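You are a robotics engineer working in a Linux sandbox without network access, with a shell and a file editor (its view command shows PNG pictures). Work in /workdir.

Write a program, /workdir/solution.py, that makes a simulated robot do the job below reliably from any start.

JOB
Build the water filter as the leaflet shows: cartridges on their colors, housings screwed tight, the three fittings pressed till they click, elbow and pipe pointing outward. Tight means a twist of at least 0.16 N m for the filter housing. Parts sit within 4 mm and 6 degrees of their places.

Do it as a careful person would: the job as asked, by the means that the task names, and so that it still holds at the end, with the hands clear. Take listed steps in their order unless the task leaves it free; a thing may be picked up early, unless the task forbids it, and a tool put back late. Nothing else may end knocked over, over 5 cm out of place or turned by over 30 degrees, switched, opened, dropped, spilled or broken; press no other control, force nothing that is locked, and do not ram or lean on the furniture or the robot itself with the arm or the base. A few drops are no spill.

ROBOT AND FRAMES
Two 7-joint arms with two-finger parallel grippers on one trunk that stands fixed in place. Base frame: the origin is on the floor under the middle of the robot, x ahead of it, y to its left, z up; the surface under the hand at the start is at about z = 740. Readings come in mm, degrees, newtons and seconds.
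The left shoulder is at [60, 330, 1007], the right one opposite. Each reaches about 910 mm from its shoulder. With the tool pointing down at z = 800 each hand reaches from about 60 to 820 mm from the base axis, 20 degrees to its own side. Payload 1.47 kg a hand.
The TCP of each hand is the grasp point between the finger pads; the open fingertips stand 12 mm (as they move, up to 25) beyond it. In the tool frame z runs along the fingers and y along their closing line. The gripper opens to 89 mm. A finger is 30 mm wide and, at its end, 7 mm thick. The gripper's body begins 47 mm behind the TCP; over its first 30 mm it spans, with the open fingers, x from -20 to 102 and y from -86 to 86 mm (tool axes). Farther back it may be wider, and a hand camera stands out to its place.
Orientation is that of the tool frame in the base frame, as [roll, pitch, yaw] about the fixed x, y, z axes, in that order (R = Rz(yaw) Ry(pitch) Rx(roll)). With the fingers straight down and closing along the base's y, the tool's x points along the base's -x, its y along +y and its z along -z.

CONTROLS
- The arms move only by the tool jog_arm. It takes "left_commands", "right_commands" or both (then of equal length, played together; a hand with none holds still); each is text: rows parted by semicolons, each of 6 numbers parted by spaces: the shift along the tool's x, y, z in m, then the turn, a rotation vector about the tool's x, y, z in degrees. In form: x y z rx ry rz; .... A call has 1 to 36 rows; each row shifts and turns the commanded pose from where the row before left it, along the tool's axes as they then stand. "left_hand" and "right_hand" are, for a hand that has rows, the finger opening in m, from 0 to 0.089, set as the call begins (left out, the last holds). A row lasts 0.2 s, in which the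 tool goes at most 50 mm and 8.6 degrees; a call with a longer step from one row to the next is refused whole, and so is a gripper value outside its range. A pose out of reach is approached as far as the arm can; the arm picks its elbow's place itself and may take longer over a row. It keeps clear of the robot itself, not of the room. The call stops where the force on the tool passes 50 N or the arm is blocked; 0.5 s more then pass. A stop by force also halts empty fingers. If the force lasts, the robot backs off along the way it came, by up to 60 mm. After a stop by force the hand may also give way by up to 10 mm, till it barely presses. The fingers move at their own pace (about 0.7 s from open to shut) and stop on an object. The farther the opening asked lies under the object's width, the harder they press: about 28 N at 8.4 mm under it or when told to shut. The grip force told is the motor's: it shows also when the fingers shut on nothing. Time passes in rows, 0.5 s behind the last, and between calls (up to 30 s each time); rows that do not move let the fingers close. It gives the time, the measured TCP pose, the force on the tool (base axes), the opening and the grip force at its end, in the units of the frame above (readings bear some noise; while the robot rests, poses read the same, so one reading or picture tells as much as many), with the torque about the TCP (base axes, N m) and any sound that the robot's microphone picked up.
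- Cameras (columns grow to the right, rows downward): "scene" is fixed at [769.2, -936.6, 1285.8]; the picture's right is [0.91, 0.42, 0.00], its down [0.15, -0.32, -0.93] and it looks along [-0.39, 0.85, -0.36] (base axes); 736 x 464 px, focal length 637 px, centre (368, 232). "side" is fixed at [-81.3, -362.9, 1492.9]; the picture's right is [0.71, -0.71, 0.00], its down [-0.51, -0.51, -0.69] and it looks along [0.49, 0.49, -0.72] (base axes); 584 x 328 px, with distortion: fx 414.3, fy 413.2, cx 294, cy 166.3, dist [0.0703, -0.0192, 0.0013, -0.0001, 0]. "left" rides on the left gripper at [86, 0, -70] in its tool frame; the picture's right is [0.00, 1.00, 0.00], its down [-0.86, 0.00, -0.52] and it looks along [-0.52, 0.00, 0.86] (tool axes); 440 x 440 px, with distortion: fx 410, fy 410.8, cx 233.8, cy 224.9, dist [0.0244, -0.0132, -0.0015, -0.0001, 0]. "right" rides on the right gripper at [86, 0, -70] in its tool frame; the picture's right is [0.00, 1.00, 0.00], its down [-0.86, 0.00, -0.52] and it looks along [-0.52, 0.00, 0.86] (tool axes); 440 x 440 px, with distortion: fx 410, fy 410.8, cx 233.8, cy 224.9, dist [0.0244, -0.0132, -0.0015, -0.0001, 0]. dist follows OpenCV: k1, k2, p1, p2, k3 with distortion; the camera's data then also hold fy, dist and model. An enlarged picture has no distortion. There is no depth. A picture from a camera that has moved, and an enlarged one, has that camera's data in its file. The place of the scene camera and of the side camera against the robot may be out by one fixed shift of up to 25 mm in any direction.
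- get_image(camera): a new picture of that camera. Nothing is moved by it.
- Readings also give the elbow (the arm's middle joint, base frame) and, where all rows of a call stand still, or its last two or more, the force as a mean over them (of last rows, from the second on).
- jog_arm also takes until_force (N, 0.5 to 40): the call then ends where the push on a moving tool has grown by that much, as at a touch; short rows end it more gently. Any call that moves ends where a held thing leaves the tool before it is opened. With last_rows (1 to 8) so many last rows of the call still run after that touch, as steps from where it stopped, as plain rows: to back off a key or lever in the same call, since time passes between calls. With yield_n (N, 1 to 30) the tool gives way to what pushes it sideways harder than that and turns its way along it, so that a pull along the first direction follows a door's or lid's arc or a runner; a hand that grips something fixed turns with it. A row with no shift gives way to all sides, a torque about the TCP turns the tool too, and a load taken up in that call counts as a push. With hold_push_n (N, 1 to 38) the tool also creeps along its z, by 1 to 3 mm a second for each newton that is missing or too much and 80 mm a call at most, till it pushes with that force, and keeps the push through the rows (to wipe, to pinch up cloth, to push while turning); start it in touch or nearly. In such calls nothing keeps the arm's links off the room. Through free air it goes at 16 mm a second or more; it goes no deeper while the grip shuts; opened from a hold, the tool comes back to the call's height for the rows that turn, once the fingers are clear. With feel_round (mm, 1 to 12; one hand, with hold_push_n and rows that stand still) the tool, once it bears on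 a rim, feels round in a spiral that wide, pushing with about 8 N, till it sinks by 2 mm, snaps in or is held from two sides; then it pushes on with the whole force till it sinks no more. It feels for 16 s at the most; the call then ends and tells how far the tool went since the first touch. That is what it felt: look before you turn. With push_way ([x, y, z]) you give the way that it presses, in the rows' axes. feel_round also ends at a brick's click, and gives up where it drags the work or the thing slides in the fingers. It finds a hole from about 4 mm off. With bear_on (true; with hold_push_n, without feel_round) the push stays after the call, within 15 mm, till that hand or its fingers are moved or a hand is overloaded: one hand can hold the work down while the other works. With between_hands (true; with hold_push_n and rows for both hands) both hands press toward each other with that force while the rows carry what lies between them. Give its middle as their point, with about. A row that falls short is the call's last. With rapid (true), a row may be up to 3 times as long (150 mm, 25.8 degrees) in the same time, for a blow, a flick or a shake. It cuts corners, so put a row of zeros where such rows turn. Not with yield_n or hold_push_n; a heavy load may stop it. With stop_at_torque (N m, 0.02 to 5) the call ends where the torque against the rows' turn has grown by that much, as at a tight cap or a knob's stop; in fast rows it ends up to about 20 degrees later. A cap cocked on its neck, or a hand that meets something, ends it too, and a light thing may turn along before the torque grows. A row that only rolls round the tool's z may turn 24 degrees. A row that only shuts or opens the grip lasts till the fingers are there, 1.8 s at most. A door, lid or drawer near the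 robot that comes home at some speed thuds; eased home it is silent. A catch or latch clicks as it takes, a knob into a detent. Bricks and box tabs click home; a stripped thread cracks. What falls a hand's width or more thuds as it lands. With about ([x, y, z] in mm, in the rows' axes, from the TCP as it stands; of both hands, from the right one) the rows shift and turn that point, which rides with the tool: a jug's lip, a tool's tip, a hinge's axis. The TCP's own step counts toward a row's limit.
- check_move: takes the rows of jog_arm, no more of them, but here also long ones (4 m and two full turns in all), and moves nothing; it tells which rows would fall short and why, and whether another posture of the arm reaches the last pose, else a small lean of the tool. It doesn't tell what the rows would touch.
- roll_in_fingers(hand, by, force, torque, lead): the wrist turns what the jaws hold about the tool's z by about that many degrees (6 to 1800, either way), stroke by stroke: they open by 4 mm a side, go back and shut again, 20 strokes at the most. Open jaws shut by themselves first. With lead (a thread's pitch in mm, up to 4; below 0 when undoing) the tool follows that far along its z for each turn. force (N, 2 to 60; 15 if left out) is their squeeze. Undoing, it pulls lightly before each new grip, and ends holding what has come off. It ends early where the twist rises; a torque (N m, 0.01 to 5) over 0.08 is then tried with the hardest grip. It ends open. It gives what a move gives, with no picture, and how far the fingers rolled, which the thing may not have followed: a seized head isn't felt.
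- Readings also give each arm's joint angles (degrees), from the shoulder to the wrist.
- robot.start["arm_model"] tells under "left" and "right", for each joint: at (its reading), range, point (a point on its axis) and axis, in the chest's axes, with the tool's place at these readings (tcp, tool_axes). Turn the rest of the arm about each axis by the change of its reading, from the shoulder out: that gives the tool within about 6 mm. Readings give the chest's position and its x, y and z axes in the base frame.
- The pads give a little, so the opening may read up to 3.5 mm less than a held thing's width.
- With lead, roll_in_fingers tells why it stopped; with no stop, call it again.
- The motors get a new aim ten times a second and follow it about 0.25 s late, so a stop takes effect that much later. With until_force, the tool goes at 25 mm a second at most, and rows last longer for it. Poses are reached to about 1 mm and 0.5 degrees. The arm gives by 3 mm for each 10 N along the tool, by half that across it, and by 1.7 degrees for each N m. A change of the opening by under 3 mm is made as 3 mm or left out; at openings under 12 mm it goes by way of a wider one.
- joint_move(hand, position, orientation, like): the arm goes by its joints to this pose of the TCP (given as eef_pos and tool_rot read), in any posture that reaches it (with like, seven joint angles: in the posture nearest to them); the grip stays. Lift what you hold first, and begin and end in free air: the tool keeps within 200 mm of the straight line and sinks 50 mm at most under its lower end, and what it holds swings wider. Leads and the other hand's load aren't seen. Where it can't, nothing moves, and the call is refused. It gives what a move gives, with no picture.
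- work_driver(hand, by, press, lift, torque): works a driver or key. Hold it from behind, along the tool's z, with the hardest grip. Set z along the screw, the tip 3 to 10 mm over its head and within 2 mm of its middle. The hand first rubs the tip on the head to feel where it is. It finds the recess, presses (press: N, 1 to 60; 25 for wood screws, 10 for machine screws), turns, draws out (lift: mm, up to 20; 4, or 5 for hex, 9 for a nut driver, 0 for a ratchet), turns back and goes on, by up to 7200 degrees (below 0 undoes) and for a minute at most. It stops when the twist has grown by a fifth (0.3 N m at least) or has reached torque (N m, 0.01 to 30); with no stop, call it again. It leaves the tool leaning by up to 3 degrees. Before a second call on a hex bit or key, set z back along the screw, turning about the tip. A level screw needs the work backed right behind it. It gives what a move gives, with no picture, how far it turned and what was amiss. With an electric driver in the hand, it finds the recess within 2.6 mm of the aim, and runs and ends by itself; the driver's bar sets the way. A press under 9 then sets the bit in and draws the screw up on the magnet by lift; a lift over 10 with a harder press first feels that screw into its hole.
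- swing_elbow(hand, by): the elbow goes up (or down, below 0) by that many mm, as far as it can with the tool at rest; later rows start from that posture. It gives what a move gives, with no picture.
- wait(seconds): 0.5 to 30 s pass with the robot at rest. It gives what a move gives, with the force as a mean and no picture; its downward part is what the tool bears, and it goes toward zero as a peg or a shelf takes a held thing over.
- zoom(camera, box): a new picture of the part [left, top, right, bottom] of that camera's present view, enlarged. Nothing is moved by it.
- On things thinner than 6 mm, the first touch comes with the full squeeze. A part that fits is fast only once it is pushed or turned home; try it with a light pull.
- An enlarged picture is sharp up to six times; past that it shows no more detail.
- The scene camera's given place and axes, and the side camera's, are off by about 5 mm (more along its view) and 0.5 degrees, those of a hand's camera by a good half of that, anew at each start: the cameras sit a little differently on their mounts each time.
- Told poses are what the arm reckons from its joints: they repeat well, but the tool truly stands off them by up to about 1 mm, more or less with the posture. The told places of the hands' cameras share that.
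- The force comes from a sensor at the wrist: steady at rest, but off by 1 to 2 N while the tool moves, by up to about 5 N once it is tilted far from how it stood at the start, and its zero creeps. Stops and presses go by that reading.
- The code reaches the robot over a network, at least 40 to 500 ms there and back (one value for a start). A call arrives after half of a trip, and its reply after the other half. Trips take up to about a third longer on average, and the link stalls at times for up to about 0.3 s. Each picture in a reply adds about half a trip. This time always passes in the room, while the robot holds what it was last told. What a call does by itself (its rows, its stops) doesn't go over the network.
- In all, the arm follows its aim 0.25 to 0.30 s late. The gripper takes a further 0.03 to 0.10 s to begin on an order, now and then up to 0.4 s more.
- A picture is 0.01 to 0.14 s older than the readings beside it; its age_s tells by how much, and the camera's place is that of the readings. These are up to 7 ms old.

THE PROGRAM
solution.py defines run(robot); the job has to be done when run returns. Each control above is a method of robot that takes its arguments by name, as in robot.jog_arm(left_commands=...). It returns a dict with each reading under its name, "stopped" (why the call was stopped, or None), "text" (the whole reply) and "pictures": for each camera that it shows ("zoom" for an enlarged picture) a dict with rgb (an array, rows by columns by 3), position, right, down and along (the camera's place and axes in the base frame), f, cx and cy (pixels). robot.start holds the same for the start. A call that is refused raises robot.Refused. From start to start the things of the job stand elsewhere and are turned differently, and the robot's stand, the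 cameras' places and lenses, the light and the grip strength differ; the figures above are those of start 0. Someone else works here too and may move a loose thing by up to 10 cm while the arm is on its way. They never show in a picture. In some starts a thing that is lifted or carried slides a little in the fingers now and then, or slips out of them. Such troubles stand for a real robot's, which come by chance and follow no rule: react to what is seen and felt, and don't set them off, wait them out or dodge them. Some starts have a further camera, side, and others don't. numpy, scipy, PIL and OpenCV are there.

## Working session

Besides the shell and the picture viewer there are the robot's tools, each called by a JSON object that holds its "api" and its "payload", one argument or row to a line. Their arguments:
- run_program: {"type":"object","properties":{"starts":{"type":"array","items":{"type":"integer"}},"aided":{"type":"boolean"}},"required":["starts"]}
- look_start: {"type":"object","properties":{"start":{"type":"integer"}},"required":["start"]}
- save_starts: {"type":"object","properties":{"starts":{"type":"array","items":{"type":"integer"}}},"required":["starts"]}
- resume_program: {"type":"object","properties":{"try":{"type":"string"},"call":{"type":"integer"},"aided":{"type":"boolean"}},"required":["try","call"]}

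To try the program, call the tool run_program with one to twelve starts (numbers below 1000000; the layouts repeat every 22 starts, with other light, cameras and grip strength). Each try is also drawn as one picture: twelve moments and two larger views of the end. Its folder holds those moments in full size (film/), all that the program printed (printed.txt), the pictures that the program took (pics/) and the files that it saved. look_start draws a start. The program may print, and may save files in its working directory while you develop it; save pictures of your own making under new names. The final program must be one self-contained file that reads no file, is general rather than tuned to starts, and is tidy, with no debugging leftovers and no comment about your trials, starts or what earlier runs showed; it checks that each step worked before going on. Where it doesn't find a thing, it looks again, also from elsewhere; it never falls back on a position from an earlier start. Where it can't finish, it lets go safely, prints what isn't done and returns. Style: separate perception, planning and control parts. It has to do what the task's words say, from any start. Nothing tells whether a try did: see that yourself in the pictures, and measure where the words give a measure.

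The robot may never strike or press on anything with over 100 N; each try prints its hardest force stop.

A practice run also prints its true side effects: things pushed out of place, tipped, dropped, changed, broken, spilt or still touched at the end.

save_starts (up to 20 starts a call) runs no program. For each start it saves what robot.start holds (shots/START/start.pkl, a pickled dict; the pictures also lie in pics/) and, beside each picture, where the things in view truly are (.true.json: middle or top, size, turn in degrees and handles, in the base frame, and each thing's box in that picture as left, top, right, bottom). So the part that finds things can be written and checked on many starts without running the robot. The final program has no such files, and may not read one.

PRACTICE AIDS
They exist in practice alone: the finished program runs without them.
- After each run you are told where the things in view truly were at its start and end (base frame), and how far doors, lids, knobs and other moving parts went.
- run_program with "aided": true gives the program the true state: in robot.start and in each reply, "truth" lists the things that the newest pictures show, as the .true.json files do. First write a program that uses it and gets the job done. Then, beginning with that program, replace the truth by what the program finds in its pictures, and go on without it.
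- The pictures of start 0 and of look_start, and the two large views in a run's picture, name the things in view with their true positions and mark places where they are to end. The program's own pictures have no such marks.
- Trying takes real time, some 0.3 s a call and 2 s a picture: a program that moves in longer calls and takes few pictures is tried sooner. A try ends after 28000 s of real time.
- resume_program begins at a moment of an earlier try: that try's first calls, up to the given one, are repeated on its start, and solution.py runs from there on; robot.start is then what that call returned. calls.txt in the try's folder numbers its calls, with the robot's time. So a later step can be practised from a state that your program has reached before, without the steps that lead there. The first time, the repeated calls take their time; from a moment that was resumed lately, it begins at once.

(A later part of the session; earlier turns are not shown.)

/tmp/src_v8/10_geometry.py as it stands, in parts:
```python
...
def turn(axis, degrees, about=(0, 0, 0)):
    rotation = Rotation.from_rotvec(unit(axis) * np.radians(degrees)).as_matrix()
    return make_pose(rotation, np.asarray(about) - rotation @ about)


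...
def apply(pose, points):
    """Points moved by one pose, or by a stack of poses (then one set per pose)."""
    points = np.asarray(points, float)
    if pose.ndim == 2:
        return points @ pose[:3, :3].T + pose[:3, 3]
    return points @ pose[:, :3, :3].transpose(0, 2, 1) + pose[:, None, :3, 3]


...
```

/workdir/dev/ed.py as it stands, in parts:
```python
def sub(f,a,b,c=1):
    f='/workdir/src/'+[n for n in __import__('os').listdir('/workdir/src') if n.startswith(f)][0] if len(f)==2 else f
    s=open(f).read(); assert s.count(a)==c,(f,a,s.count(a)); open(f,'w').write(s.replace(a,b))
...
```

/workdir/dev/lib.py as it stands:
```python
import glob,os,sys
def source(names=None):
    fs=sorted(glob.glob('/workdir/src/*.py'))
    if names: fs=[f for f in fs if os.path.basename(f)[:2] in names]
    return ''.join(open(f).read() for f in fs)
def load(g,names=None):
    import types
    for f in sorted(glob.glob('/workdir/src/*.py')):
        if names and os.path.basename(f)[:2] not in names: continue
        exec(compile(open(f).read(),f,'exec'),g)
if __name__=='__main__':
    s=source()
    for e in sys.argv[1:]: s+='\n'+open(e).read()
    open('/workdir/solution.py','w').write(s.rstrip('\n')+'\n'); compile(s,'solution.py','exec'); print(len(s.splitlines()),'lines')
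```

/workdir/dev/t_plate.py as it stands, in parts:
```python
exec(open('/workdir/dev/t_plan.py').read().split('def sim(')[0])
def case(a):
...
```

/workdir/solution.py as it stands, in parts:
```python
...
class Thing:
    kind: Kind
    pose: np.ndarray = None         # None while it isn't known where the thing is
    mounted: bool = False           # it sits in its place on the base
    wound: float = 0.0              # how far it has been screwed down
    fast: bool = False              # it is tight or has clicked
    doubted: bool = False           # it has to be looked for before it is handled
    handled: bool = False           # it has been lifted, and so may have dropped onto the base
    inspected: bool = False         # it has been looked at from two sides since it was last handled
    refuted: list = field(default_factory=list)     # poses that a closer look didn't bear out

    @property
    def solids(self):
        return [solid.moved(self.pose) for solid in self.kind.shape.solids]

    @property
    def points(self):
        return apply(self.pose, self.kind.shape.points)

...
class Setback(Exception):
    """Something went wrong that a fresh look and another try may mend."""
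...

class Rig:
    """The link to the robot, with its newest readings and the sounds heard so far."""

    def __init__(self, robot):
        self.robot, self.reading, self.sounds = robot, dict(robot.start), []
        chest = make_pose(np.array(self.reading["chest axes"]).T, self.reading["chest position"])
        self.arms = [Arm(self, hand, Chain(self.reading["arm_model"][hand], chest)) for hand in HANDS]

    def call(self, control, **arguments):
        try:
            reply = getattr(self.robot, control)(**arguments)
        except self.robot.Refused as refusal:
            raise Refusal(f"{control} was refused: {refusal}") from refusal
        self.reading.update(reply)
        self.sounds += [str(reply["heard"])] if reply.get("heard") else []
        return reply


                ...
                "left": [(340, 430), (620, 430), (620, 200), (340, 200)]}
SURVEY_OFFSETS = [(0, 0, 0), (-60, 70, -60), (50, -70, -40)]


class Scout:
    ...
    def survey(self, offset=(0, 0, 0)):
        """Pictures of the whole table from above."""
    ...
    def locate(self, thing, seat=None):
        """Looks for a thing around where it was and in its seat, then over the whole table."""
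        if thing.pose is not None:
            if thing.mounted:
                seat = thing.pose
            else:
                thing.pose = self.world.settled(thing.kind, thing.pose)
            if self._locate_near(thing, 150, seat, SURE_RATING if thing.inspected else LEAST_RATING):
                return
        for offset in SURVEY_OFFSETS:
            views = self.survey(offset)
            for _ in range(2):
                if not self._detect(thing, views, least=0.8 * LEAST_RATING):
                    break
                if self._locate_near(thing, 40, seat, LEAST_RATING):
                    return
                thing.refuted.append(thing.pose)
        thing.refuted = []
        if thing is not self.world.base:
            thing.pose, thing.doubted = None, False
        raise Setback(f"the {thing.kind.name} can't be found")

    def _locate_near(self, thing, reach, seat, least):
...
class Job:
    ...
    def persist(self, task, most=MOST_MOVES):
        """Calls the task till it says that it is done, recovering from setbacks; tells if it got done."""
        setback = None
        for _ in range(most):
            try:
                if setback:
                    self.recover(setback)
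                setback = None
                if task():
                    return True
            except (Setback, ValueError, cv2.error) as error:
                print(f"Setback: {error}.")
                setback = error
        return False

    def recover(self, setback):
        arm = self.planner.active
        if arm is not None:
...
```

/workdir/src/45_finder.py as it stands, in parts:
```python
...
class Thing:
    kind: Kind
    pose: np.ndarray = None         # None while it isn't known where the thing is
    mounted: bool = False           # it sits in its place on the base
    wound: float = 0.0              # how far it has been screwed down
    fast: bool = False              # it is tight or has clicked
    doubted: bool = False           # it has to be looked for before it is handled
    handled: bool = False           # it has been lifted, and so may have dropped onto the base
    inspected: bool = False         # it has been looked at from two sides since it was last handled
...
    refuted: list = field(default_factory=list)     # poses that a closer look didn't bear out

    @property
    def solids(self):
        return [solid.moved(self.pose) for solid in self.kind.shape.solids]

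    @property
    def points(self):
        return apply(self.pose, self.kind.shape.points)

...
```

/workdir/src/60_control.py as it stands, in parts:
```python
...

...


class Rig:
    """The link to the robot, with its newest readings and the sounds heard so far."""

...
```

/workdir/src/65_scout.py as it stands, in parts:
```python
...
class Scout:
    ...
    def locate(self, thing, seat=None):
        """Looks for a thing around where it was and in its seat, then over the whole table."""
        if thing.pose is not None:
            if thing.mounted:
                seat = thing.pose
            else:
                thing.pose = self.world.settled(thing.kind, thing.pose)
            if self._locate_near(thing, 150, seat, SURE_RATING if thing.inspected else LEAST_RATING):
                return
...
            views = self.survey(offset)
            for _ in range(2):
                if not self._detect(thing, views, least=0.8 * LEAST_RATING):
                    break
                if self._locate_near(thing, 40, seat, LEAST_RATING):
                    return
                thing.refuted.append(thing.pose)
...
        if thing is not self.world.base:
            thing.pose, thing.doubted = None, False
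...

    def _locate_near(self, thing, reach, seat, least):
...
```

```bash
cd /workdir && cp /tmp/solution_027.py solution.py && python3 - <<'E'
import sys
sys.path.insert(0,'/workdir/dev')
from ed import *
sub('60','''class Rig:
''','''class Impasse(Exception):
    """The job can't go on."""


class Rig:
''')
sub('45','''    refuted: list = field(default_factory=list)     # poses that a closer look didn't bear out
''','''    missed: int = 0                 # how often the whole table has been searched for it in vain
    refuted: list = field(default_factory=list)     # poses that a closer look didn't bear out
''')
sub('65','''SURVEY_OFFSETS = [(0, 0, 0), (-60, 70, -60), (50, -70, -40)]
''','''SURVEY_OFFSETS = [(0, 0, 0), (-60, 70, -60), (50, -70, -40)]
MOST_SEARCHES = 4       # of the whole table for one thing, each from other places
''')
sub('65','''        for offset in SURVEY_OFFSETS:
            views = self.survey(offset)
''','''        for offset in apply(turn(Z, 45 * thing.missed), SURVEY_OFFSETS):
            views = self.survey(offset)
''')
sub('65','''        thing.refuted = []
        if thing is not self.world.base:
            thing.pose, thing.doubted = None, False
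        raise Setback(f"the {thing.kind.name} can't be found")
''','''        thing.refuted, thing.missed = [], thing.missed + 1
        if thing is not self.world.base:
            thing.pose, thing.doubted = None, False
        raise (Setback if thing.missed < MOST_SEARCHES else Impasse)(f"the {thing.kind.name} can't be found")
''')
sub('80','''                print(f"Setback: {error}.")
                setback = error
''','''                print(f"Setback: {error}.")
                setback = error
            except Impasse as impasse:
                print(f"Giving up: {impasse}.")
                break
''')
E
cat src/10_geometry.py
```

```text
# =============================================================================
# Geometry
# =============================================================================

X, Y, Z = np.eye(3)


def unit(v):
    v = np.asarray(v, float)
    return v / np.maximum(np.linalg.norm(v, axis=-1, keepdims=True), 1e-12)


def make_pose(rotation=None, position=(0, 0, 0)):
    pose = np.eye(4)
    if rotation is not None:
        pose[:3, :3] = rotation
    pose[:3, 3] = position
    return pose


def shift(x, y=None, z=None):
    return make_pose(position=x if y is None else (x, y, z))


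def turn(axis, degrees, about=(0, 0, 0)):
    rotation = Rotation.from_rotvec(unit(axis) * np.radians(degrees)).as_matrix()
    return make_pose(rotation, np.asarray(about) - rotation @ about)


def inverse(pose):
    return np.linalg.inv(pose)


def apply(pose, points):
    """Points moved by one pose, or by a stack of poses (then one set per pose)."""
    points = np.asarray(points, float)
    if pose.ndim == 2:
        return points @ pose[:3, :3].T + pose[:3, 3]
    return points @ pose[:, :3, :3].transpose(0, 2, 1) + pose[:, None, :3, 3]


def rotation_vector(rotation):
    return Rotation.from_matrix(rotation).as_rotvec()


def angle_between(a, b):
    return np.degrees(np.arccos(np.clip(unit(a) @ unit(b), -1, 1)))


def heading(v):
    return np.degrees(np.arctan2(v[1], v[0]))


def wrap(degrees):
    return (degrees + 180) % 360 - 180


def level(degrees):
    """The horizontal unit vector with this heading."""
    return np.array([np.cos(np.radians(degrees)), np.sin(np.radians(degrees)), 0])


def perpendicular(axis):
    return unit(np.cross(axis, X if abs(axis[0]) < 0.8 else Y))


def nudged(pose, step, pivot):
    """The pose turned by step[3:] (radians) about the pivot, then shifted by step[:3]."""
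    rotation = Rotation.from_rotvec(step[3:]).as_matrix()
    return make_pose(rotation, pivot - rotation @ pivot + step[:3]) @ pose


def difference(pose, reference, local_point):
    """The step for nudged() that leads from the reference to the pose."""
    return np.r_[apply(pose, local_point) - apply(reference, local_point),
                 rotation_vector(pose[:3, :3] @ reference[:3, :3].T)]


def spun(pose, like):
    """The pose turned about its own z till its x points as nearly as it can like that of another."""
    return pose @ turn(Z, heading((inverse(pose) @ like)[:3, 0]))


def thinned(items, count):
    """At most `count` of the items, evenly picked."""
    return items[np.linspace(0, len(items) - 1, min(count, len(items))).round().astype(int)]


def ramp(value, zero, one):
    return np.clip((value - zero) / (one - zero), 0, 1)


def straight(start, end, stride):
    """Poses on the straight way from start (left out) to end, `stride` mm or 6 degrees apart."""
    step = difference(end, start, np.zeros(3))
    count = int(np.ceil(max(np.linalg.norm(step[:3]) / stride, np.degrees(np.linalg.norm(step[3:])) / 6, 1)))
    return [nudged(start, step * k / count, start[:3, 3]) for k in range(1, count + 1)]


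class Box:
    def __init__(self, low, high, pose=None):
        low, high = np.array(low, float), np.array(high, float)
        self.half = np.abs(high - low) / 2
        self.pose = (np.eye(4) if pose is None else pose) @ shift((low + high) / 2)
        self.centre, self.reach, self.volume = self.pose[:3, 3], np.linalg.norm(self.half), 8 * self.half.prod()

    def moved(self, pose):
        return Box(-self.half, self.half, pose @ self.pose)

    def distance(self, points):
        over = np.abs((points - self.centre) @ self.pose[:3, :3]) - self.half
        outside = np.maximum(over, 0)
        return np.sqrt((outside * outside).sum(-1)) + np.minimum(over.max(-1), 0)

    def hides(self, points, eye):
        start = (points - self.centre) @ self.pose[:3, :3]
        ray = (eye - points) @ self.pose[:3, :3] + 1e-9
        one, other = (-self.half - start) / ray, (self.half - start) / ray
        enter, leave = np.minimum(one, other).max(-1), np.maximum(one, other).min(-1)
        return (enter < leave) & (leave > 0) & (enter < 1)

    def surface(self, spacing):
        axes = [np.linspace(-h, h, int(np.ceil(2 * h / spacing)) + 1) for h in self.half]
        grid = np.stack(np.meshgrid(*axes), -1).reshape(-1, 3)
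        return apply(self.pose, grid[(np.abs(grid) >= self.half - 1e-6).any(1)])


class Cylinder:
    def __init__(self, start, end, radius):
        self.start, self.end = np.array(start, float), np.array(end, float)
        self.radius, self.axis = radius, unit(self.end - self.start)
        self.centre = (self.start + self.end) / 2
        self.half = np.linalg.norm(self.end - self.start) / 2
        self.reach, self.volume = np.hypot(self.half, radius), 2 * np.pi * radius ** 2 * self.half

    def moved(self, pose):
        return Cylinder(apply(pose, self.start), apply(pose, self.end), self.radius)

    def distance(self, points):
        offset = points - self.centre
        along = offset @ self.axis
        radial = np.sqrt(np.maximum((offset * offset).sum(-1) - along ** 2, 0)) - self.radius
        axial = np.abs(along) - self.half
        return (np.hypot(np.maximum(radial, 0), np.maximum(axial, 0))
                + np.minimum(np.maximum(radial, axial), 0))

    def hides(self, points, eye):
        start, ray = points - self.centre, eye - points
        height, climb = start @ self.axis, ray @ self.axis + 1e-9
        a = np.maximum((ray * ray).sum(-1) - climb ** 2, 1e-9)
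        b = (start * ray).sum(-1) - height * climb
        square = b * b - a * ((start * start).sum(-1) - height ** 2 - self.radius ** 2)
        root = np.sqrt(np.maximum(square, 0))
        one, other = (-self.half - height) / climb, (self.half - height) / climb
        enter = np.maximum((-b - root) / a, np.minimum(one, other))
        leave = np.minimum((-b + root) / a, np.maximum(one, other))
        return (square > 0) & (enter < leave) & (leave > 0) & (enter < 1)

    def surface(self, spacing):
        u = perpendicular(self.axis)
        angles = np.linspace(0, 2 * np.pi, max(6, int(2 * np.pi * self.radius / spacing)), False)
        ring = self.radius * (np.outer(np.cos(angles), u)
                              + np.outer(np.sin(angles), np.cross(self.axis, u)))
        middles = np.linspace(self.start, self.end, int(np.ceil(2 * self.half / spacing)) + 1)
        return (middles[:, None] + ring).reshape(-1, 3)


class Shape:
    """A rigid thing: the solids that fill it and the edges that a camera sees on it.

    Edges are fixed ones (rims and straight lines) and the outlines of cones,
    which depend on the viewpoint.
    """

    def __init__(self, spacing, solids, spots=None):
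        self.spacing, self.solids = spacing, solids
        self.points = np.vstack([solid.surface(2.5 * spacing) for solid in solids])
        self.middle = (self.points.min(0) + self.points.max(0)) / 2
        self.centroid = np.average([solid.centre for solid in solids], 0, [solid.volume for solid in solids])
        self.zones = self.points[:1]            # points spread evenly over the shape
        while len(self.zones) < 8:
            gaps = np.linalg.norm(self.points[:, None] - self.zones, axis=2).min(1)
            self.zones = np.vstack([self.zones, self.points[gaps.argmax()]])
        if spots is None:
            spots = np.vstack([Cylinder(s.start + 0.2 * (s.end - s.start), s.end - 0.2 * (s.end - s.start),
                                        0.6 * s.radius).surface(4 * spacing) for s in solids])
        self.spots = np.array(spots, float)     # points that show the thing's own colour
        self.covers = []                        # solids that it carries, which may hide those
        self.fixed = np.zeros((0, 3, 3))        # point, tangent, way out of the material
        self.cones = np.zeros((0, 8))           # centre, axis, radius, slope
        self.bands = np.zeros((0, 9))           # opaque cones: start, axis, length, radii

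    @cached_property
    def skin(self):
        """Points that cover the solids closely."""
        return np.vstack([solid.surface(1.5) for solid in self.solids])

    def lathe(self, profile, origin=(0, 0, 0), axis=Z, clear=()):
        """Adds a surface of revolution.

        The profile lists (radius, height, shows as a rim), with the material on
        its left. Segments named in `clear` are transparent.
        """
        origin, axis = np.array(origin, float), unit(axis)
        u = perpendicular(axis)
        corners = np.array([p[:2] for p in profile], float)
        steps = np.diff(corners, axis=0)
        normals = unit(np.c_[steps[:, 1], -steps[:, 0]])
        for k, (radius, height, is_rim) in enumerate(profile):
            if is_rim:
                count = max(12, int(2 * np.pi * radius / self.spacing))
                angles = np.linspace(0, 2 * np.pi, count, False)
                out = np.outer(np.cos(angles), u) + np.outer(np.sin(angles), np.cross(axis, u))
                free = unit(normals[max(k - 1, 0):k + 1].sum(0))
                self._add_fixed(origin + height * axis + radius * out, np.cross(axis, out),
                                free[0] * out + free[1] * axis)
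        for k, ((r0, h0), (r1, h1)) in enumerate(zip(corners, corners[1:])):
            if k not in clear:
                band = np.r_[origin + h0 * axis, axis, (h1 - h0) or 0.01, r0, r1]
                self.bands = np.vstack([self.bands, band])
            if h1 - h0 >= 2 and abs(r1 - r0) < 2 * (h1 - h0):
                count = max(1, round((h1 - h0) / self.spacing))
                for t in (np.arange(count) + 0.5) / count:
                    self.cones = np.vstack([self.cones, np.r_[
                        origin + (h0 + t * (h1 - h0)) * axis, axis,
                        r0 + t * (r1 - r0), (r1 - r0) / (h1 - h0)]])

    def line(self, start, end, free, spacing=None):
        start, end = np.array(start, float), np.array(end, float)
        count = max(1, int(np.linalg.norm(end - start) / (spacing or self.spacing)))
        points = start + np.outer((np.arange(count) + 0.5) / count, end - start)
        self._add_fixed(points, unit(end - start) + 0 * points, unit(free) + 0 * points)

    def polygon(self, corners, up=Z, spacing=None):
        """Adds the edges of a face whose corners run anticlockwise about `up`."""
        corners = np.array(corners, float)
        for start, end in zip(corners, np.roll(corners, -1, axis=0)):
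            self.line(start, end, np.cross(unit(end - start), up) + up, spacing)

    def carrying(self, loads):
        """A copy that also has the edges of other shapes, each given with its pose on this one."""
        whole = copy.copy(self)
        for shape, pose in loads:
            whole.covers = whole.covers + [solid.moved(pose) for solid in shape.solids]
            turned = make_pose(pose[:3, :3])
            points, tangents, free = shape.fixed.transpose(1, 0, 2)
            whole._add_fixed(apply(pose, points), apply(turned, tangents), apply(turned, free))
            whole.cones, whole.bands = (
                np.vstack([own, np.c_[apply(pose, new[:, :3]), apply(turned, new[:, 3:6]), new[:, 6:]]])
                for own, new in ((whole.cones, shape.cones), (whole.bands, shape.bands)))
        return whole

    def _add_fixed(self, points, tangents, free):
        self.fixed = np.concatenate([self.fixed, np.stack([points, tangents, free], 1)])

    def edges(self, eye):
        """Points and tangents of the edges that show from `eye` (in the shape's frame)."""
        centre, axis = self.cones[:, :3], self.cones[:, 3:6]
        radius, slope = self.cones[:, 6:7], self.cones[:, 7:8]
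        height = ((eye - centre) * axis).sum(1, keepdims=True)
        aside = eye - centre - height * axis
        cosine = (radius + slope * height) / (np.linalg.norm(aside, axis=1, keepdims=True) + 1e-9)
        sine = np.sqrt(np.maximum(1 - cosine ** 2, 0))
        found = [self.fixed]
        for side in (1, -1):
            out = cosine * unit(aside) + side * sine * np.cross(axis, unit(aside))
            outline = np.stack([centre + radius * out, unit(axis + slope * out), out], 1)
            found.append(outline[np.abs(cosine[:, 0]) < 0.95])
        points, tangents, free = np.concatenate(found).transpose(1, 0, 2)
        shown = ~self.hides(points + 0.3 * free, eye)
        return points[shown], tangents[shown]

    def hides(self, points, eye):
        start, axis = self.bands[:, :3], self.bands[:, 3:6]
        length, r0, r1 = self.bands[:, 6:].T
        ray = eye - points
        height, climb = points @ axis.T - (start * axis).sum(1), ray @ axis.T
        slope = (r1 - r0) / length
        radius, growth = r0 + slope * height, slope * climb
        a = (ray * ray).sum(1)[:, None] - climb ** 2 - growth ** 2 + 1e-9
        b = (points * ray).sum(1)[:, None] - ray @ start.T - height * climb - radius * growth
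        c = ((points ** 2).sum(1)[:, None] - 2 * points @ start.T + (start ** 2).sum(1)
             - height ** 2 - radius ** 2)
        square = b * b - a * c
        root = np.sqrt(np.maximum(square, 0))
        hidden = np.zeros(len(points), bool)
        for t in ((-b - root) / a, (-b + root) / a):
            part = (height + t * climb) / length
            hidden |= ((square > 0) & (t > 0) & (t < 1) & (part >= 0) & (part <= 1)).any(1)
        return hidden
```

```bash
cd /workdir && cat src/30_robot_model.py src/40_vision.py
```

```text
# =============================================================================
# The robot's model
# =============================================================================

HANDS = ("left", "right")
FULL_OPENING = 89.0
FINGERS_DOWN = make_pose(np.diag([-1.0, 1.0, -1.0]))
CAMERA_IN_TOOL = shift(86, 0, -70) @ turn(Y, -31.13) @ turn(Z, 90)


def camera_tool(eye, along, down):
    """The tool's pose in which its camera looks from the eye, with about this way down its picture."""
    right = unit(np.cross(down, along))
    return make_pose(np.c_[right, np.cross(along, right), along], eye) @ inverse(CAMERA_IN_TOOL)


def in_sight(tool, point):
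    """Whether the hand's camera has the point well within its picture."""
    *across, depth = apply(inverse(tool @ CAMERA_IN_TOOL), point)
    return np.abs(across).max() < 0.47 * depth


def linkage_angle(opening):
    """How far the fingers' links (55 mm long) lean outward, in radians."""
    return np.arcsin((opening / 2 - 9.0) / 55.0)


def fingertip(opening):
    """How far the fingertips stand beyond the TCP."""
    return 55.0 * np.cos(linkage_angle(opening)) - 30.0


def _bar(start, end, width, thickness):
    """A link in the tool's y-z plane."""
    start, end = np.r_[0, start], np.r_[0, end]
    along = unit(end - start)
    frame = make_pose(np.c_[X, np.cross(along, X), along], start)
    size = np.linalg.norm(end - start)
    return Box((-width / 2, -thickness / 2, -3), (width / 2, thickness / 2, size + 3), frame)


@lru_cache(maxsize=None)
def finger_solids(opening):
    """Both pads first, then the other links of the fingers, in the tool frame."""
    gap, tip, lean = opening / 2, fingertip(opening), linkage_angle(opening)
    elbow = np.array([35, -91]) + 47 * np.array([np.sin(lean + 0.55), np.cos(lean + 0.55)])
    finger = [Box((-16, gap, tip - 38), (16, gap + 7, tip)),
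              Box((-8, gap + 7, tip - 45), (8, gap + 13.5, tip - 12)),
              _bar((20, -76), (gap + 11, tip - 46), 32, 12),
              _bar((gap + 11, tip - 46), (gap + 26, tip - 61), 18, 16),
              _bar(elbow, (gap + 26, tip - 61), 14, 14),
              _bar((35, -91), elbow, 14, 14)]
    return [solid for link in finger for solid in (link, link.moved(turn(Z, 180)))]


def finger_shape(opening):
    """The edges of the fingertips that the hand's own camera sees against the room."""
    gap, tip = opening / 2, fingertip(opening)
    shape = Shape(0.7, finger_solids(round(opening))[:2], spots=[])
    for side in (1, -1):
        mirror = np.array([1, side, 1])
        for start, end, free in (((-14.45, gap, tip - 5), (-14.45, gap, tip - 22), -X),
                                 ((-10.5, gap, tip - 1.5), (10.5, gap, tip - 1.5), Z),
                                 ((13.55, gap + 2.8, tip), (13.55, gap + 6, tip), Z),
                                 ((16.1, gap + 6.7, tip - 3), (16.1, gap + 6.7, tip - 16), Y)):
            shape.line(mirror * start, mirror * end, mirror * free)
    return shape


PALM_SOLIDS = [Box((-27, -52, -80), (27, 52, -43)), Box((-37, -50, -150), (37, 50, -80)),
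               Box((-57, -19, -126), (-34, 19, -79)),
               Box((-14, -14, -27), (14, 14, 1), CAMERA_IN_TOOL),
               Cylinder((30, 0, -125), (85, 0, -85), 7), Cylinder((0, 0, -150), (0, 0, -180), 52)]


@lru_cache(maxsize=None)
def hand_points(opening):
    """Points on the fingertips, and on the rest of the hand, in the tool frame."""
    links = finger_solids(opening)
    body = [*links[4:], *PALM_SOLIDS]
    points = np.vstack([solid.surface(20) for solid in body])
    outside = np.all([solid.distance(points) > -0.5 for solid in body], axis=0)
    return (np.vstack([s.surface(8) for s in links[:2]] + [s.surface(16) for s in links[2:4]]),
            points[outside])


class Chain:
    """The kinematics of one arm; joint angles are in radians, in stacks of seven."""

    LINK_RADIUS = 62.0
    FOLD_MARGIN = np.radians(3.5)       # the arm shies from itself before its elbow is at the limit

    def __init__(self, model, chest):
        self.zero = np.radians(model["at"])
        self.low, self.high = np.radians(model["range"]).T
        self.high[3] -= self.FOLD_MARGIN
        self.axes = unit(np.array(model["axis"]) @ chest[:3, :3].T)
        self.points = apply(chest, model["point"])
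        tool = Rotation.from_matrix(np.array(model["tool_axes"]).T).as_matrix()
        self.tool = chest @ make_pose(tool, model["tcp"])
        self.shoulder = self.points[0]
        self._skew = np.array([np.cross(np.eye(3), axis) for axis in self.axes])

    def forward(self, joints):
        """The tool's poses, and each joint's place and axis."""
        change = np.atleast_2d(joints) - self.zero
        count = len(change)
        rotation, position = np.tile(np.eye(3), (count, 1, 1)), np.zeros((count, 3))
        points, axes = np.empty((count, 7, 3)), np.empty((count, 7, 3))
        for k, skew in enumerate(self._skew):
            points[:, k] = rotation @ self.points[k] + position
            axes[:, k] = rotation @ self.axes[k]
            angle = change[:, k, None, None]
            step = np.eye(3) + np.sin(angle) * skew + (1 - np.cos(angle)) * (skew @ skew)
            rotation = rotation @ step
            position = points[:, k] - rotation @ self.points[k]
        frames = np.tile(np.eye(4), (count, 1, 1))
        frames[:, :3, :3], frames[:, :3, 3] = rotation, position
        return frames @ self.tool, points, axes

    def postures(self, targets, swivel=0.0):
        """Elbow-up joint angles that reach the targets, and whether they do."""
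        wrists = targets[:, :3, 3] - 250 * targets[:, :3, 2] - self.shoulder
        joints = np.tile(np.radians([0, -10, swivel, 110, 0, 80, 0]), (len(targets), 1))
        joints[:, 0] = np.arctan2(wrists[:, 1], wrists[:, 0]) * self.axes[0, 2] - joints[:, 2]
        tools, _, axes = self.forward(joints)
        wanted = targets[:, :3, 1] - axes[:, 6] * (targets[:, :3, 1] * axes[:, 6]).sum(1)[:, None]
        joints[:, 6] = np.arctan2((np.cross(tools[:, :3, 1], wanted) * axes[:, 6]).sum(1),
                                  (tools[:, :3, 1] * wanted).sum(1))
        joints, _ = self.follow(joints, targets, rounds=8, free_roll=True)
        joints[:, 6] = np.radians(wrap(np.degrees(joints[:, 6])))
        return self.follow(joints, targets)

    def follow(self, joints, targets, rounds=6, free_roll=False):
        """Joint angles near the given ones that reach the targets, and whether they do."""
        joints = np.array(np.atleast_2d(joints), float)
        slack = np.r_[np.zeros(6), 9.0 * free_roll]
        for round_ in range(rounds + 1):
            tools, points, axes = self.forward(joints)
            error = np.c_[(targets[:, :3, 3] - tools[:, :3, 3]) / 300, rotation_vector(
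                targets[:, :3, :3] @ tools[:, :3, :3].transpose(0, 2, 1))]
            size = np.linalg.norm(error, axis=1)
            if round_ == rounds or size.max() < 1e-3:
                return joints, size < 4e-3
            rows = np.concatenate([np.cross(axes, tools[:, None, :3, 3] - points) / 300, axes], 2)
            damped = rows.transpose(0, 2, 1) @ rows + 3e-4 * np.eye(6)
            step = (rows @ np.linalg.solve(damped, error[:, :, None]))[:, :, 0]
            step /= np.maximum(1, np.abs(step).max(1, keepdims=True) / 0.5)
            joints = np.clip(joints + step, self.low - slack, self.high + slack)

    def spare(self, joints):
        """How many degrees the joint nearest to its limit has left."""
        return np.degrees(np.minimum(joints - self.low, self.high - joints).min(-1))

    def link_points(self, joints):
        """Middles of spheres of LINK_RADIUS that cover the arm from the shoulder to the hand."""
        tools, points, _ = self.forward(joints)
        flange = tools[:, :3, 3] - 200 * tools[:, :3, 2]
        knots = [points[:, 1], points[:, 3], points[:, 5], points[:, 6], flange]
        return np.stack([a + t * (b - a) for a, b, count in zip(knots, knots[1:], (4, 6, 2, 1))
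                         for t in np.arange(1, count + 1) / count], 1)

    def solids(self, joints):
        """Solids that cover the arm and its hand, with the room that the robot keeps around them."""
        tool = self.forward(joints)[0][0]
        knots = [self.shoulder - 210 * Z, self.shoulder, *self.link_points(joints)[0]]
        return ([Cylinder(a, b, self.LINK_RADIUS + 55) for a, b in itertools.pairwise(knots)]
                + [Box((-60, -90, -200), (115, 90, 25), tool)])

# =============================================================================
# Perception: pictures and the fitting of edges
# =============================================================================

HUES = {"blue": (130, 30, 0.4), "green": (-160, 35, 0.16), "red": (-24, 16, 0.5),
        "orange": (-63, 12, 0.6), "yellow": (-83, 9, 0.45)}   # angle, width, least chroma


class Camera:
    """How a hand's camera really sits, and which tones grey things have in its pictures."""

    def __init__(self):
        self.correction = np.eye(4)
        self.grey = np.array([5.1, 0, 0], np.float32)


class View:
    """One picture of a hand's camera, freed of distortion."""

    def __init__(self, picture, camera, tool, opening):
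        self.camera, self.tool, self.opening = camera, tool, opening
        self.focal, self.centre = picture["f"], np.array([picture["cx"], picture["cy"]]) - 0.5
        self.rgb, self.size = picture["rgb"], np.array(picture["rgb"].shape[1::-1])
        if "dist" in picture:
            told, plain = (np.array([[self.focal, 0, self.centre[0]], [0, fy, self.centre[1]], Z])
                           for fy in (picture.get("fy", self.focal), self.focal))
            grid = cv2.initUndistortRectifyMap(told, np.array(picture["dist"], float), None, plain,
                                               tuple(self.size), cv2.CV_32FC1)
            self.rgb = cv2.remap(self.rgb, *grid, cv2.INTER_CUBIC, borderMode=cv2.BORDER_REPLICATE)
        self.fingers = [link.moved(tool) for link in finger_solids(round(opening))[:6]]
        self._tones = {}

    @property
    def pose(self):
        return self.tool @ CAMERA_IN_TOOL @ self.camera.correction

    @property
    def eye(self):
        return self.pose[:3, 3]

    def project(self, points):
        """The points' pixels and depths."""
        pose = self.pose
        local = (points - pose[:3, 3]) @ pose[:3, :3]
        depth = np.maximum(local[..., 2], 1.0)
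        return local[..., :2] * (self.focal / depth[..., None]) + self.centre, depth

    def shows(self, points, screens=(), border=4):
        """Which points lie in the picture, hidden by neither the fingers nor the screens."""
        pixels, _ = self.project(points)
        shown = ((pixels > border) & (pixels < self.size - 1 - border)).all(-1)
        if shown.any():
            eye, middle = self.eye, points[shown].mean(0)
            spread = np.linalg.norm(points[shown] - middle, axis=1).max()
            sight = Cylinder(eye, middle, spread)
            for screen in [*self.fingers, *screens]:
                if sight.distance(screen.centre) < screen.reach + spread:
                    shown &= ~screen.hides(points, eye)
        return shown

    def tones(self, blur):
        """Log brightness and two log colour ratios, so that shade changes only the first."""
        if blur not in self._tones:
            smooth = cv2.GaussianBlur(self.rgb.astype(np.float32), (0, 0), blur)
            red, green, blue = np.log(smooth + 10).transpose(2, 0, 1)
            self._tones[blur] = np.dstack([(red + green + blue) / 3, red - green,
                                           blue - (red + green) / 2])
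        return self._tones[blur]

    def likeness(self, colour):
        """For each pixel, from 0 to 1, how well it has this colour."""
        light, redness, blueness = (self.tones(1.0) - self.camera.grey).transpose(2, 0, 1)
        chroma = np.hypot(redness, blueness)
        if colour in HUES:
            angle, width, least = HUES[colour]
            off = np.abs(wrap(np.degrees(np.arctan2(blueness, redness)) - angle))
            return ramp(off, 1.6 * width, width) * ramp(chroma, 0.5 * least, least)
        bright = {"white": ramp(light, -1.2, -0.7), "black": ramp(light, -0.4, -0.9), "steel": 1}
        return bright[colour] * ramp(chroma, 0.45, 0.3) * (1 - 0.8 * self.likeness("green"))


def sample(image, pixels):
    """The image's values at an array of pixels of shape (rows, columns, 2)."""
    pixels = np.ascontiguousarray(pixels, np.float32)
    return cv2.remap(image, pixels, None, cv2.INTER_LINEAR, borderMode=cv2.BORDER_REPLICATE)


@dataclass
class Matches:
    """A shape's edge points, each with the line in a picture on which it was found."""
    view: View
    points: np.ndarray
    normals: np.ndarray
    goals: np.ndarray
    strength: np.ndarray

    def misses(self, pose):
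        """How far each point lies from its line, in mm, and how a world shift changes that."""
        points, camera = apply(pose, self.points), self.view.pose
        pixels, depth = self.view.project(points)
        local = (points - camera[:3, 3]) @ camera[:3, :3]
        slope = np.c_[self.normals, -(self.normals * local[:, :2]).sum(1) / depth]
        miss = (self.goals - (pixels * self.normals).sum(1)) * depth / self.view.focal
        return miss, slope @ camera[:3, :3].T, points


def match_edges(view, shape, pose, spread, screens=()):
    """Looks across each of the shape's edges for a step in the picture, about `spread` mm far."""
    if not view.shows(apply(pose, shape.fixed[::4, 0])).any():
        return None
    local, tangents = shape.edges(apply(inverse(pose), view.eye))
    shown = view.shows(apply(pose, local), screens)
    if shown.sum() < 6:
        return None
    local, tangents = local[shown], tangents[shown]
    pixels, depth = view.project(apply(pose, local))
    along = unit(view.project(apply(pose, local + 0.1 * tangents))[0] - pixels)
    normals = np.c_[along[:, 1], -along[:, 0]]
    scale = view.focal / np.median(depth)
    width = max(spread * scale, 1.2)
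    blur = float(min((0.7, 1.0, 1.6, 2.5), key=lambda blur: abs(blur - 0.2 * width)))
    pitch = max(0.5, blur / 2)
    offsets = np.arange(-np.ceil(2.5 * width / pitch) - 2, np.ceil(2.5 * width / pitch) + 3) * pitch
    across = pixels[:, None] + offsets[:, None] * normals[:, None]
    tones, lane = view.tones(blur), np.clip(0.6 * scale, 1.0, 3.0)
    profile = sum(sample(tones, across + k * lane * along[:, None]) for k in (-1, 0, 1)) / 3
    slope = (profile[:, 2:] - profile[:, :-2]) * np.array([0.7, 1, 1]) / (2 * pitch)
    step = np.linalg.norm(slope, axis=2) * 2.5 * np.hypot(blur, 0.9)
    before, middle, after = step[:, :-2], step[:, 1:-1], step[:, 2:]
    strength = middle ** 2 / (middle ** 2 + 0.12 ** 2) * (middle >= np.maximum(before, after))
    merit = strength * middle ** 0.3 * np.exp(-0.5 * (offsets[2:-2] / width) ** 2)
    best = np.arange(len(local)), merit.argmax(1)
    bend = np.maximum(2 * middle[best] - before[best] - after[best], 1e-6)
    found = offsets[2:-2][best[1]] + pitch * np.clip(0.5 * (after - before)[best] / bend, -1, 1)
    return Matches(view, local, normals, (pixels * normals).sum(1) + found, strength[best])


@dataclass
class Belief:
    """A pose with its uncertainty along and about the axes of a frame (mm, then degrees)."""
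    pose: np.ndarray
    sigma: tuple
    axes: np.ndarray = field(default_factory=lambda: np.eye(3))
    hinge: np.ndarray = None        # the point of the shape that it turns about, if not its middle

    def information(self):
        frame = np.kron(np.eye(2), self.axes)
        return frame @ np.diag(np.r_[self.sigma[:3], np.radians(self.sigma[3:])] ** -2.0) @ frame.T


def fit_pose(shape, belief, views, spreads, screens=(), start=None):
    """Lays the shape's edges on those in the pictures, looking less far in each round."""
    pose, prior = belief.pose if start is None else start, belief.information()
    hinge = shape.middle if belief.hinge is None else belief.hinge
    for spread in spreads:
        found = [m for m in (match_edges(v, shape, pose, spread, screens) for v in views) if m]
        for tolerance in (1.0, 0.7, 0.5):
            pivot = apply(pose, hinge)
            normal, pull = prior.copy(), prior @ difference(belief.pose, pose, hinge)
            for matches in found:
                miss, slope, points = matches.misses(pose)
                rows = np.c_[slope, np.cross(points - pivot, slope)]
                noise = 0.3 + np.linalg.norm(pivot - matches.view.eye) / 300
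                outlier = miss / (tolerance * max(spread, noise))
                weight = (matches.strength / (1 + outlier ** 2) ** 2
                          * min(1, 80 / len(miss)) / noise ** 2)
                normal += rows.T @ (rows * weight[:, None])
                pull += rows.T @ (miss * weight)
            pose = nudged(pose, np.linalg.solve(normal, pull), pivot)
    return pose


def edge_support(shape, pose, views, screens=()):
    """How well the pictures bear out the shape's edges in all its zones, and how many were tried.

    Edges that run in a rare direction, like the ends of a rod, count for more.
    """
    sums, counts = np.zeros((2, len(shape.zones)))
    for view in views:
        tolerance = 0.4 + np.linalg.norm(apply(pose, shape.middle) - view.eye) / 400
        matches = match_edges(view, shape, pose, tolerance, screens)
        if matches:
            zone = np.linalg.norm(matches.points[:, None] - shape.zones, axis=2).argmin(1)
            rarity = 1 / (0.1 + ((matches.normals @ matches.normals.T) ** 2).mean(1))
            rarity /= rarity.mean()
            fit = matches.strength * np.exp(-0.5 * (matches.misses(pose)[0] / tolerance) ** 2)
            np.add.at(sums, zone, rarity * fit)
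            np.add.at(counts, zone, rarity)
    if not counts.any():
        return 0.0, 0
    means = (sums + 0.5) / (counts + 2)
    return float(np.exp(np.average(np.log(means), weights=np.sqrt(counts)))), round(counts.sum())


def calibrate(camera, views):
    """Learns the camera's grey from the table, and its true place from the hand's own fingers."""
    tones = np.vstack([view.tones(1.0)[::5, ::5].reshape(-1, 3) for view in views])
    bright = tones[tones[:, 0] > np.percentile(tones[:, 0], 50)]
    plain = bright[(np.abs(bright[:, 1:] - [0.04, -0.1]) < [0.15, 0.3]).all(1)]
    if len(plain) > 100:
        camera.grey = np.median(plain, axis=0)

    camera.correction = np.eye(4)
    own = [copy.copy(view) for view in views]
    for view in own:
        view.tool, view.fingers = np.eye(4), []
    shape = finger_shape(np.median([view.opening for view in views]))
    belief = Belief(np.eye(4), (3, 3, 3, 0.25, 0.25, 0.25))
    fits = [fit_pose(shape, belief, own, (2.5, 1.5, 0.8, 0.4), start=shift(offset))
            for offset in (0 * X, 3 * X, -3 * X, 3 * Y, -3 * Y, 4 * Z, -4 * Z)]
    seen = max(fits, key=lambda pose: edge_support(shape, pose, own))
    camera.correction = inverse(CAMERA_IN_TOOL) @ inverse(seen) @ CAMERA_IN_TOOL
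```

```bash
cd /workdir && python3 dev/lib.py dev/debug.py
```

```text
2783 lines
```

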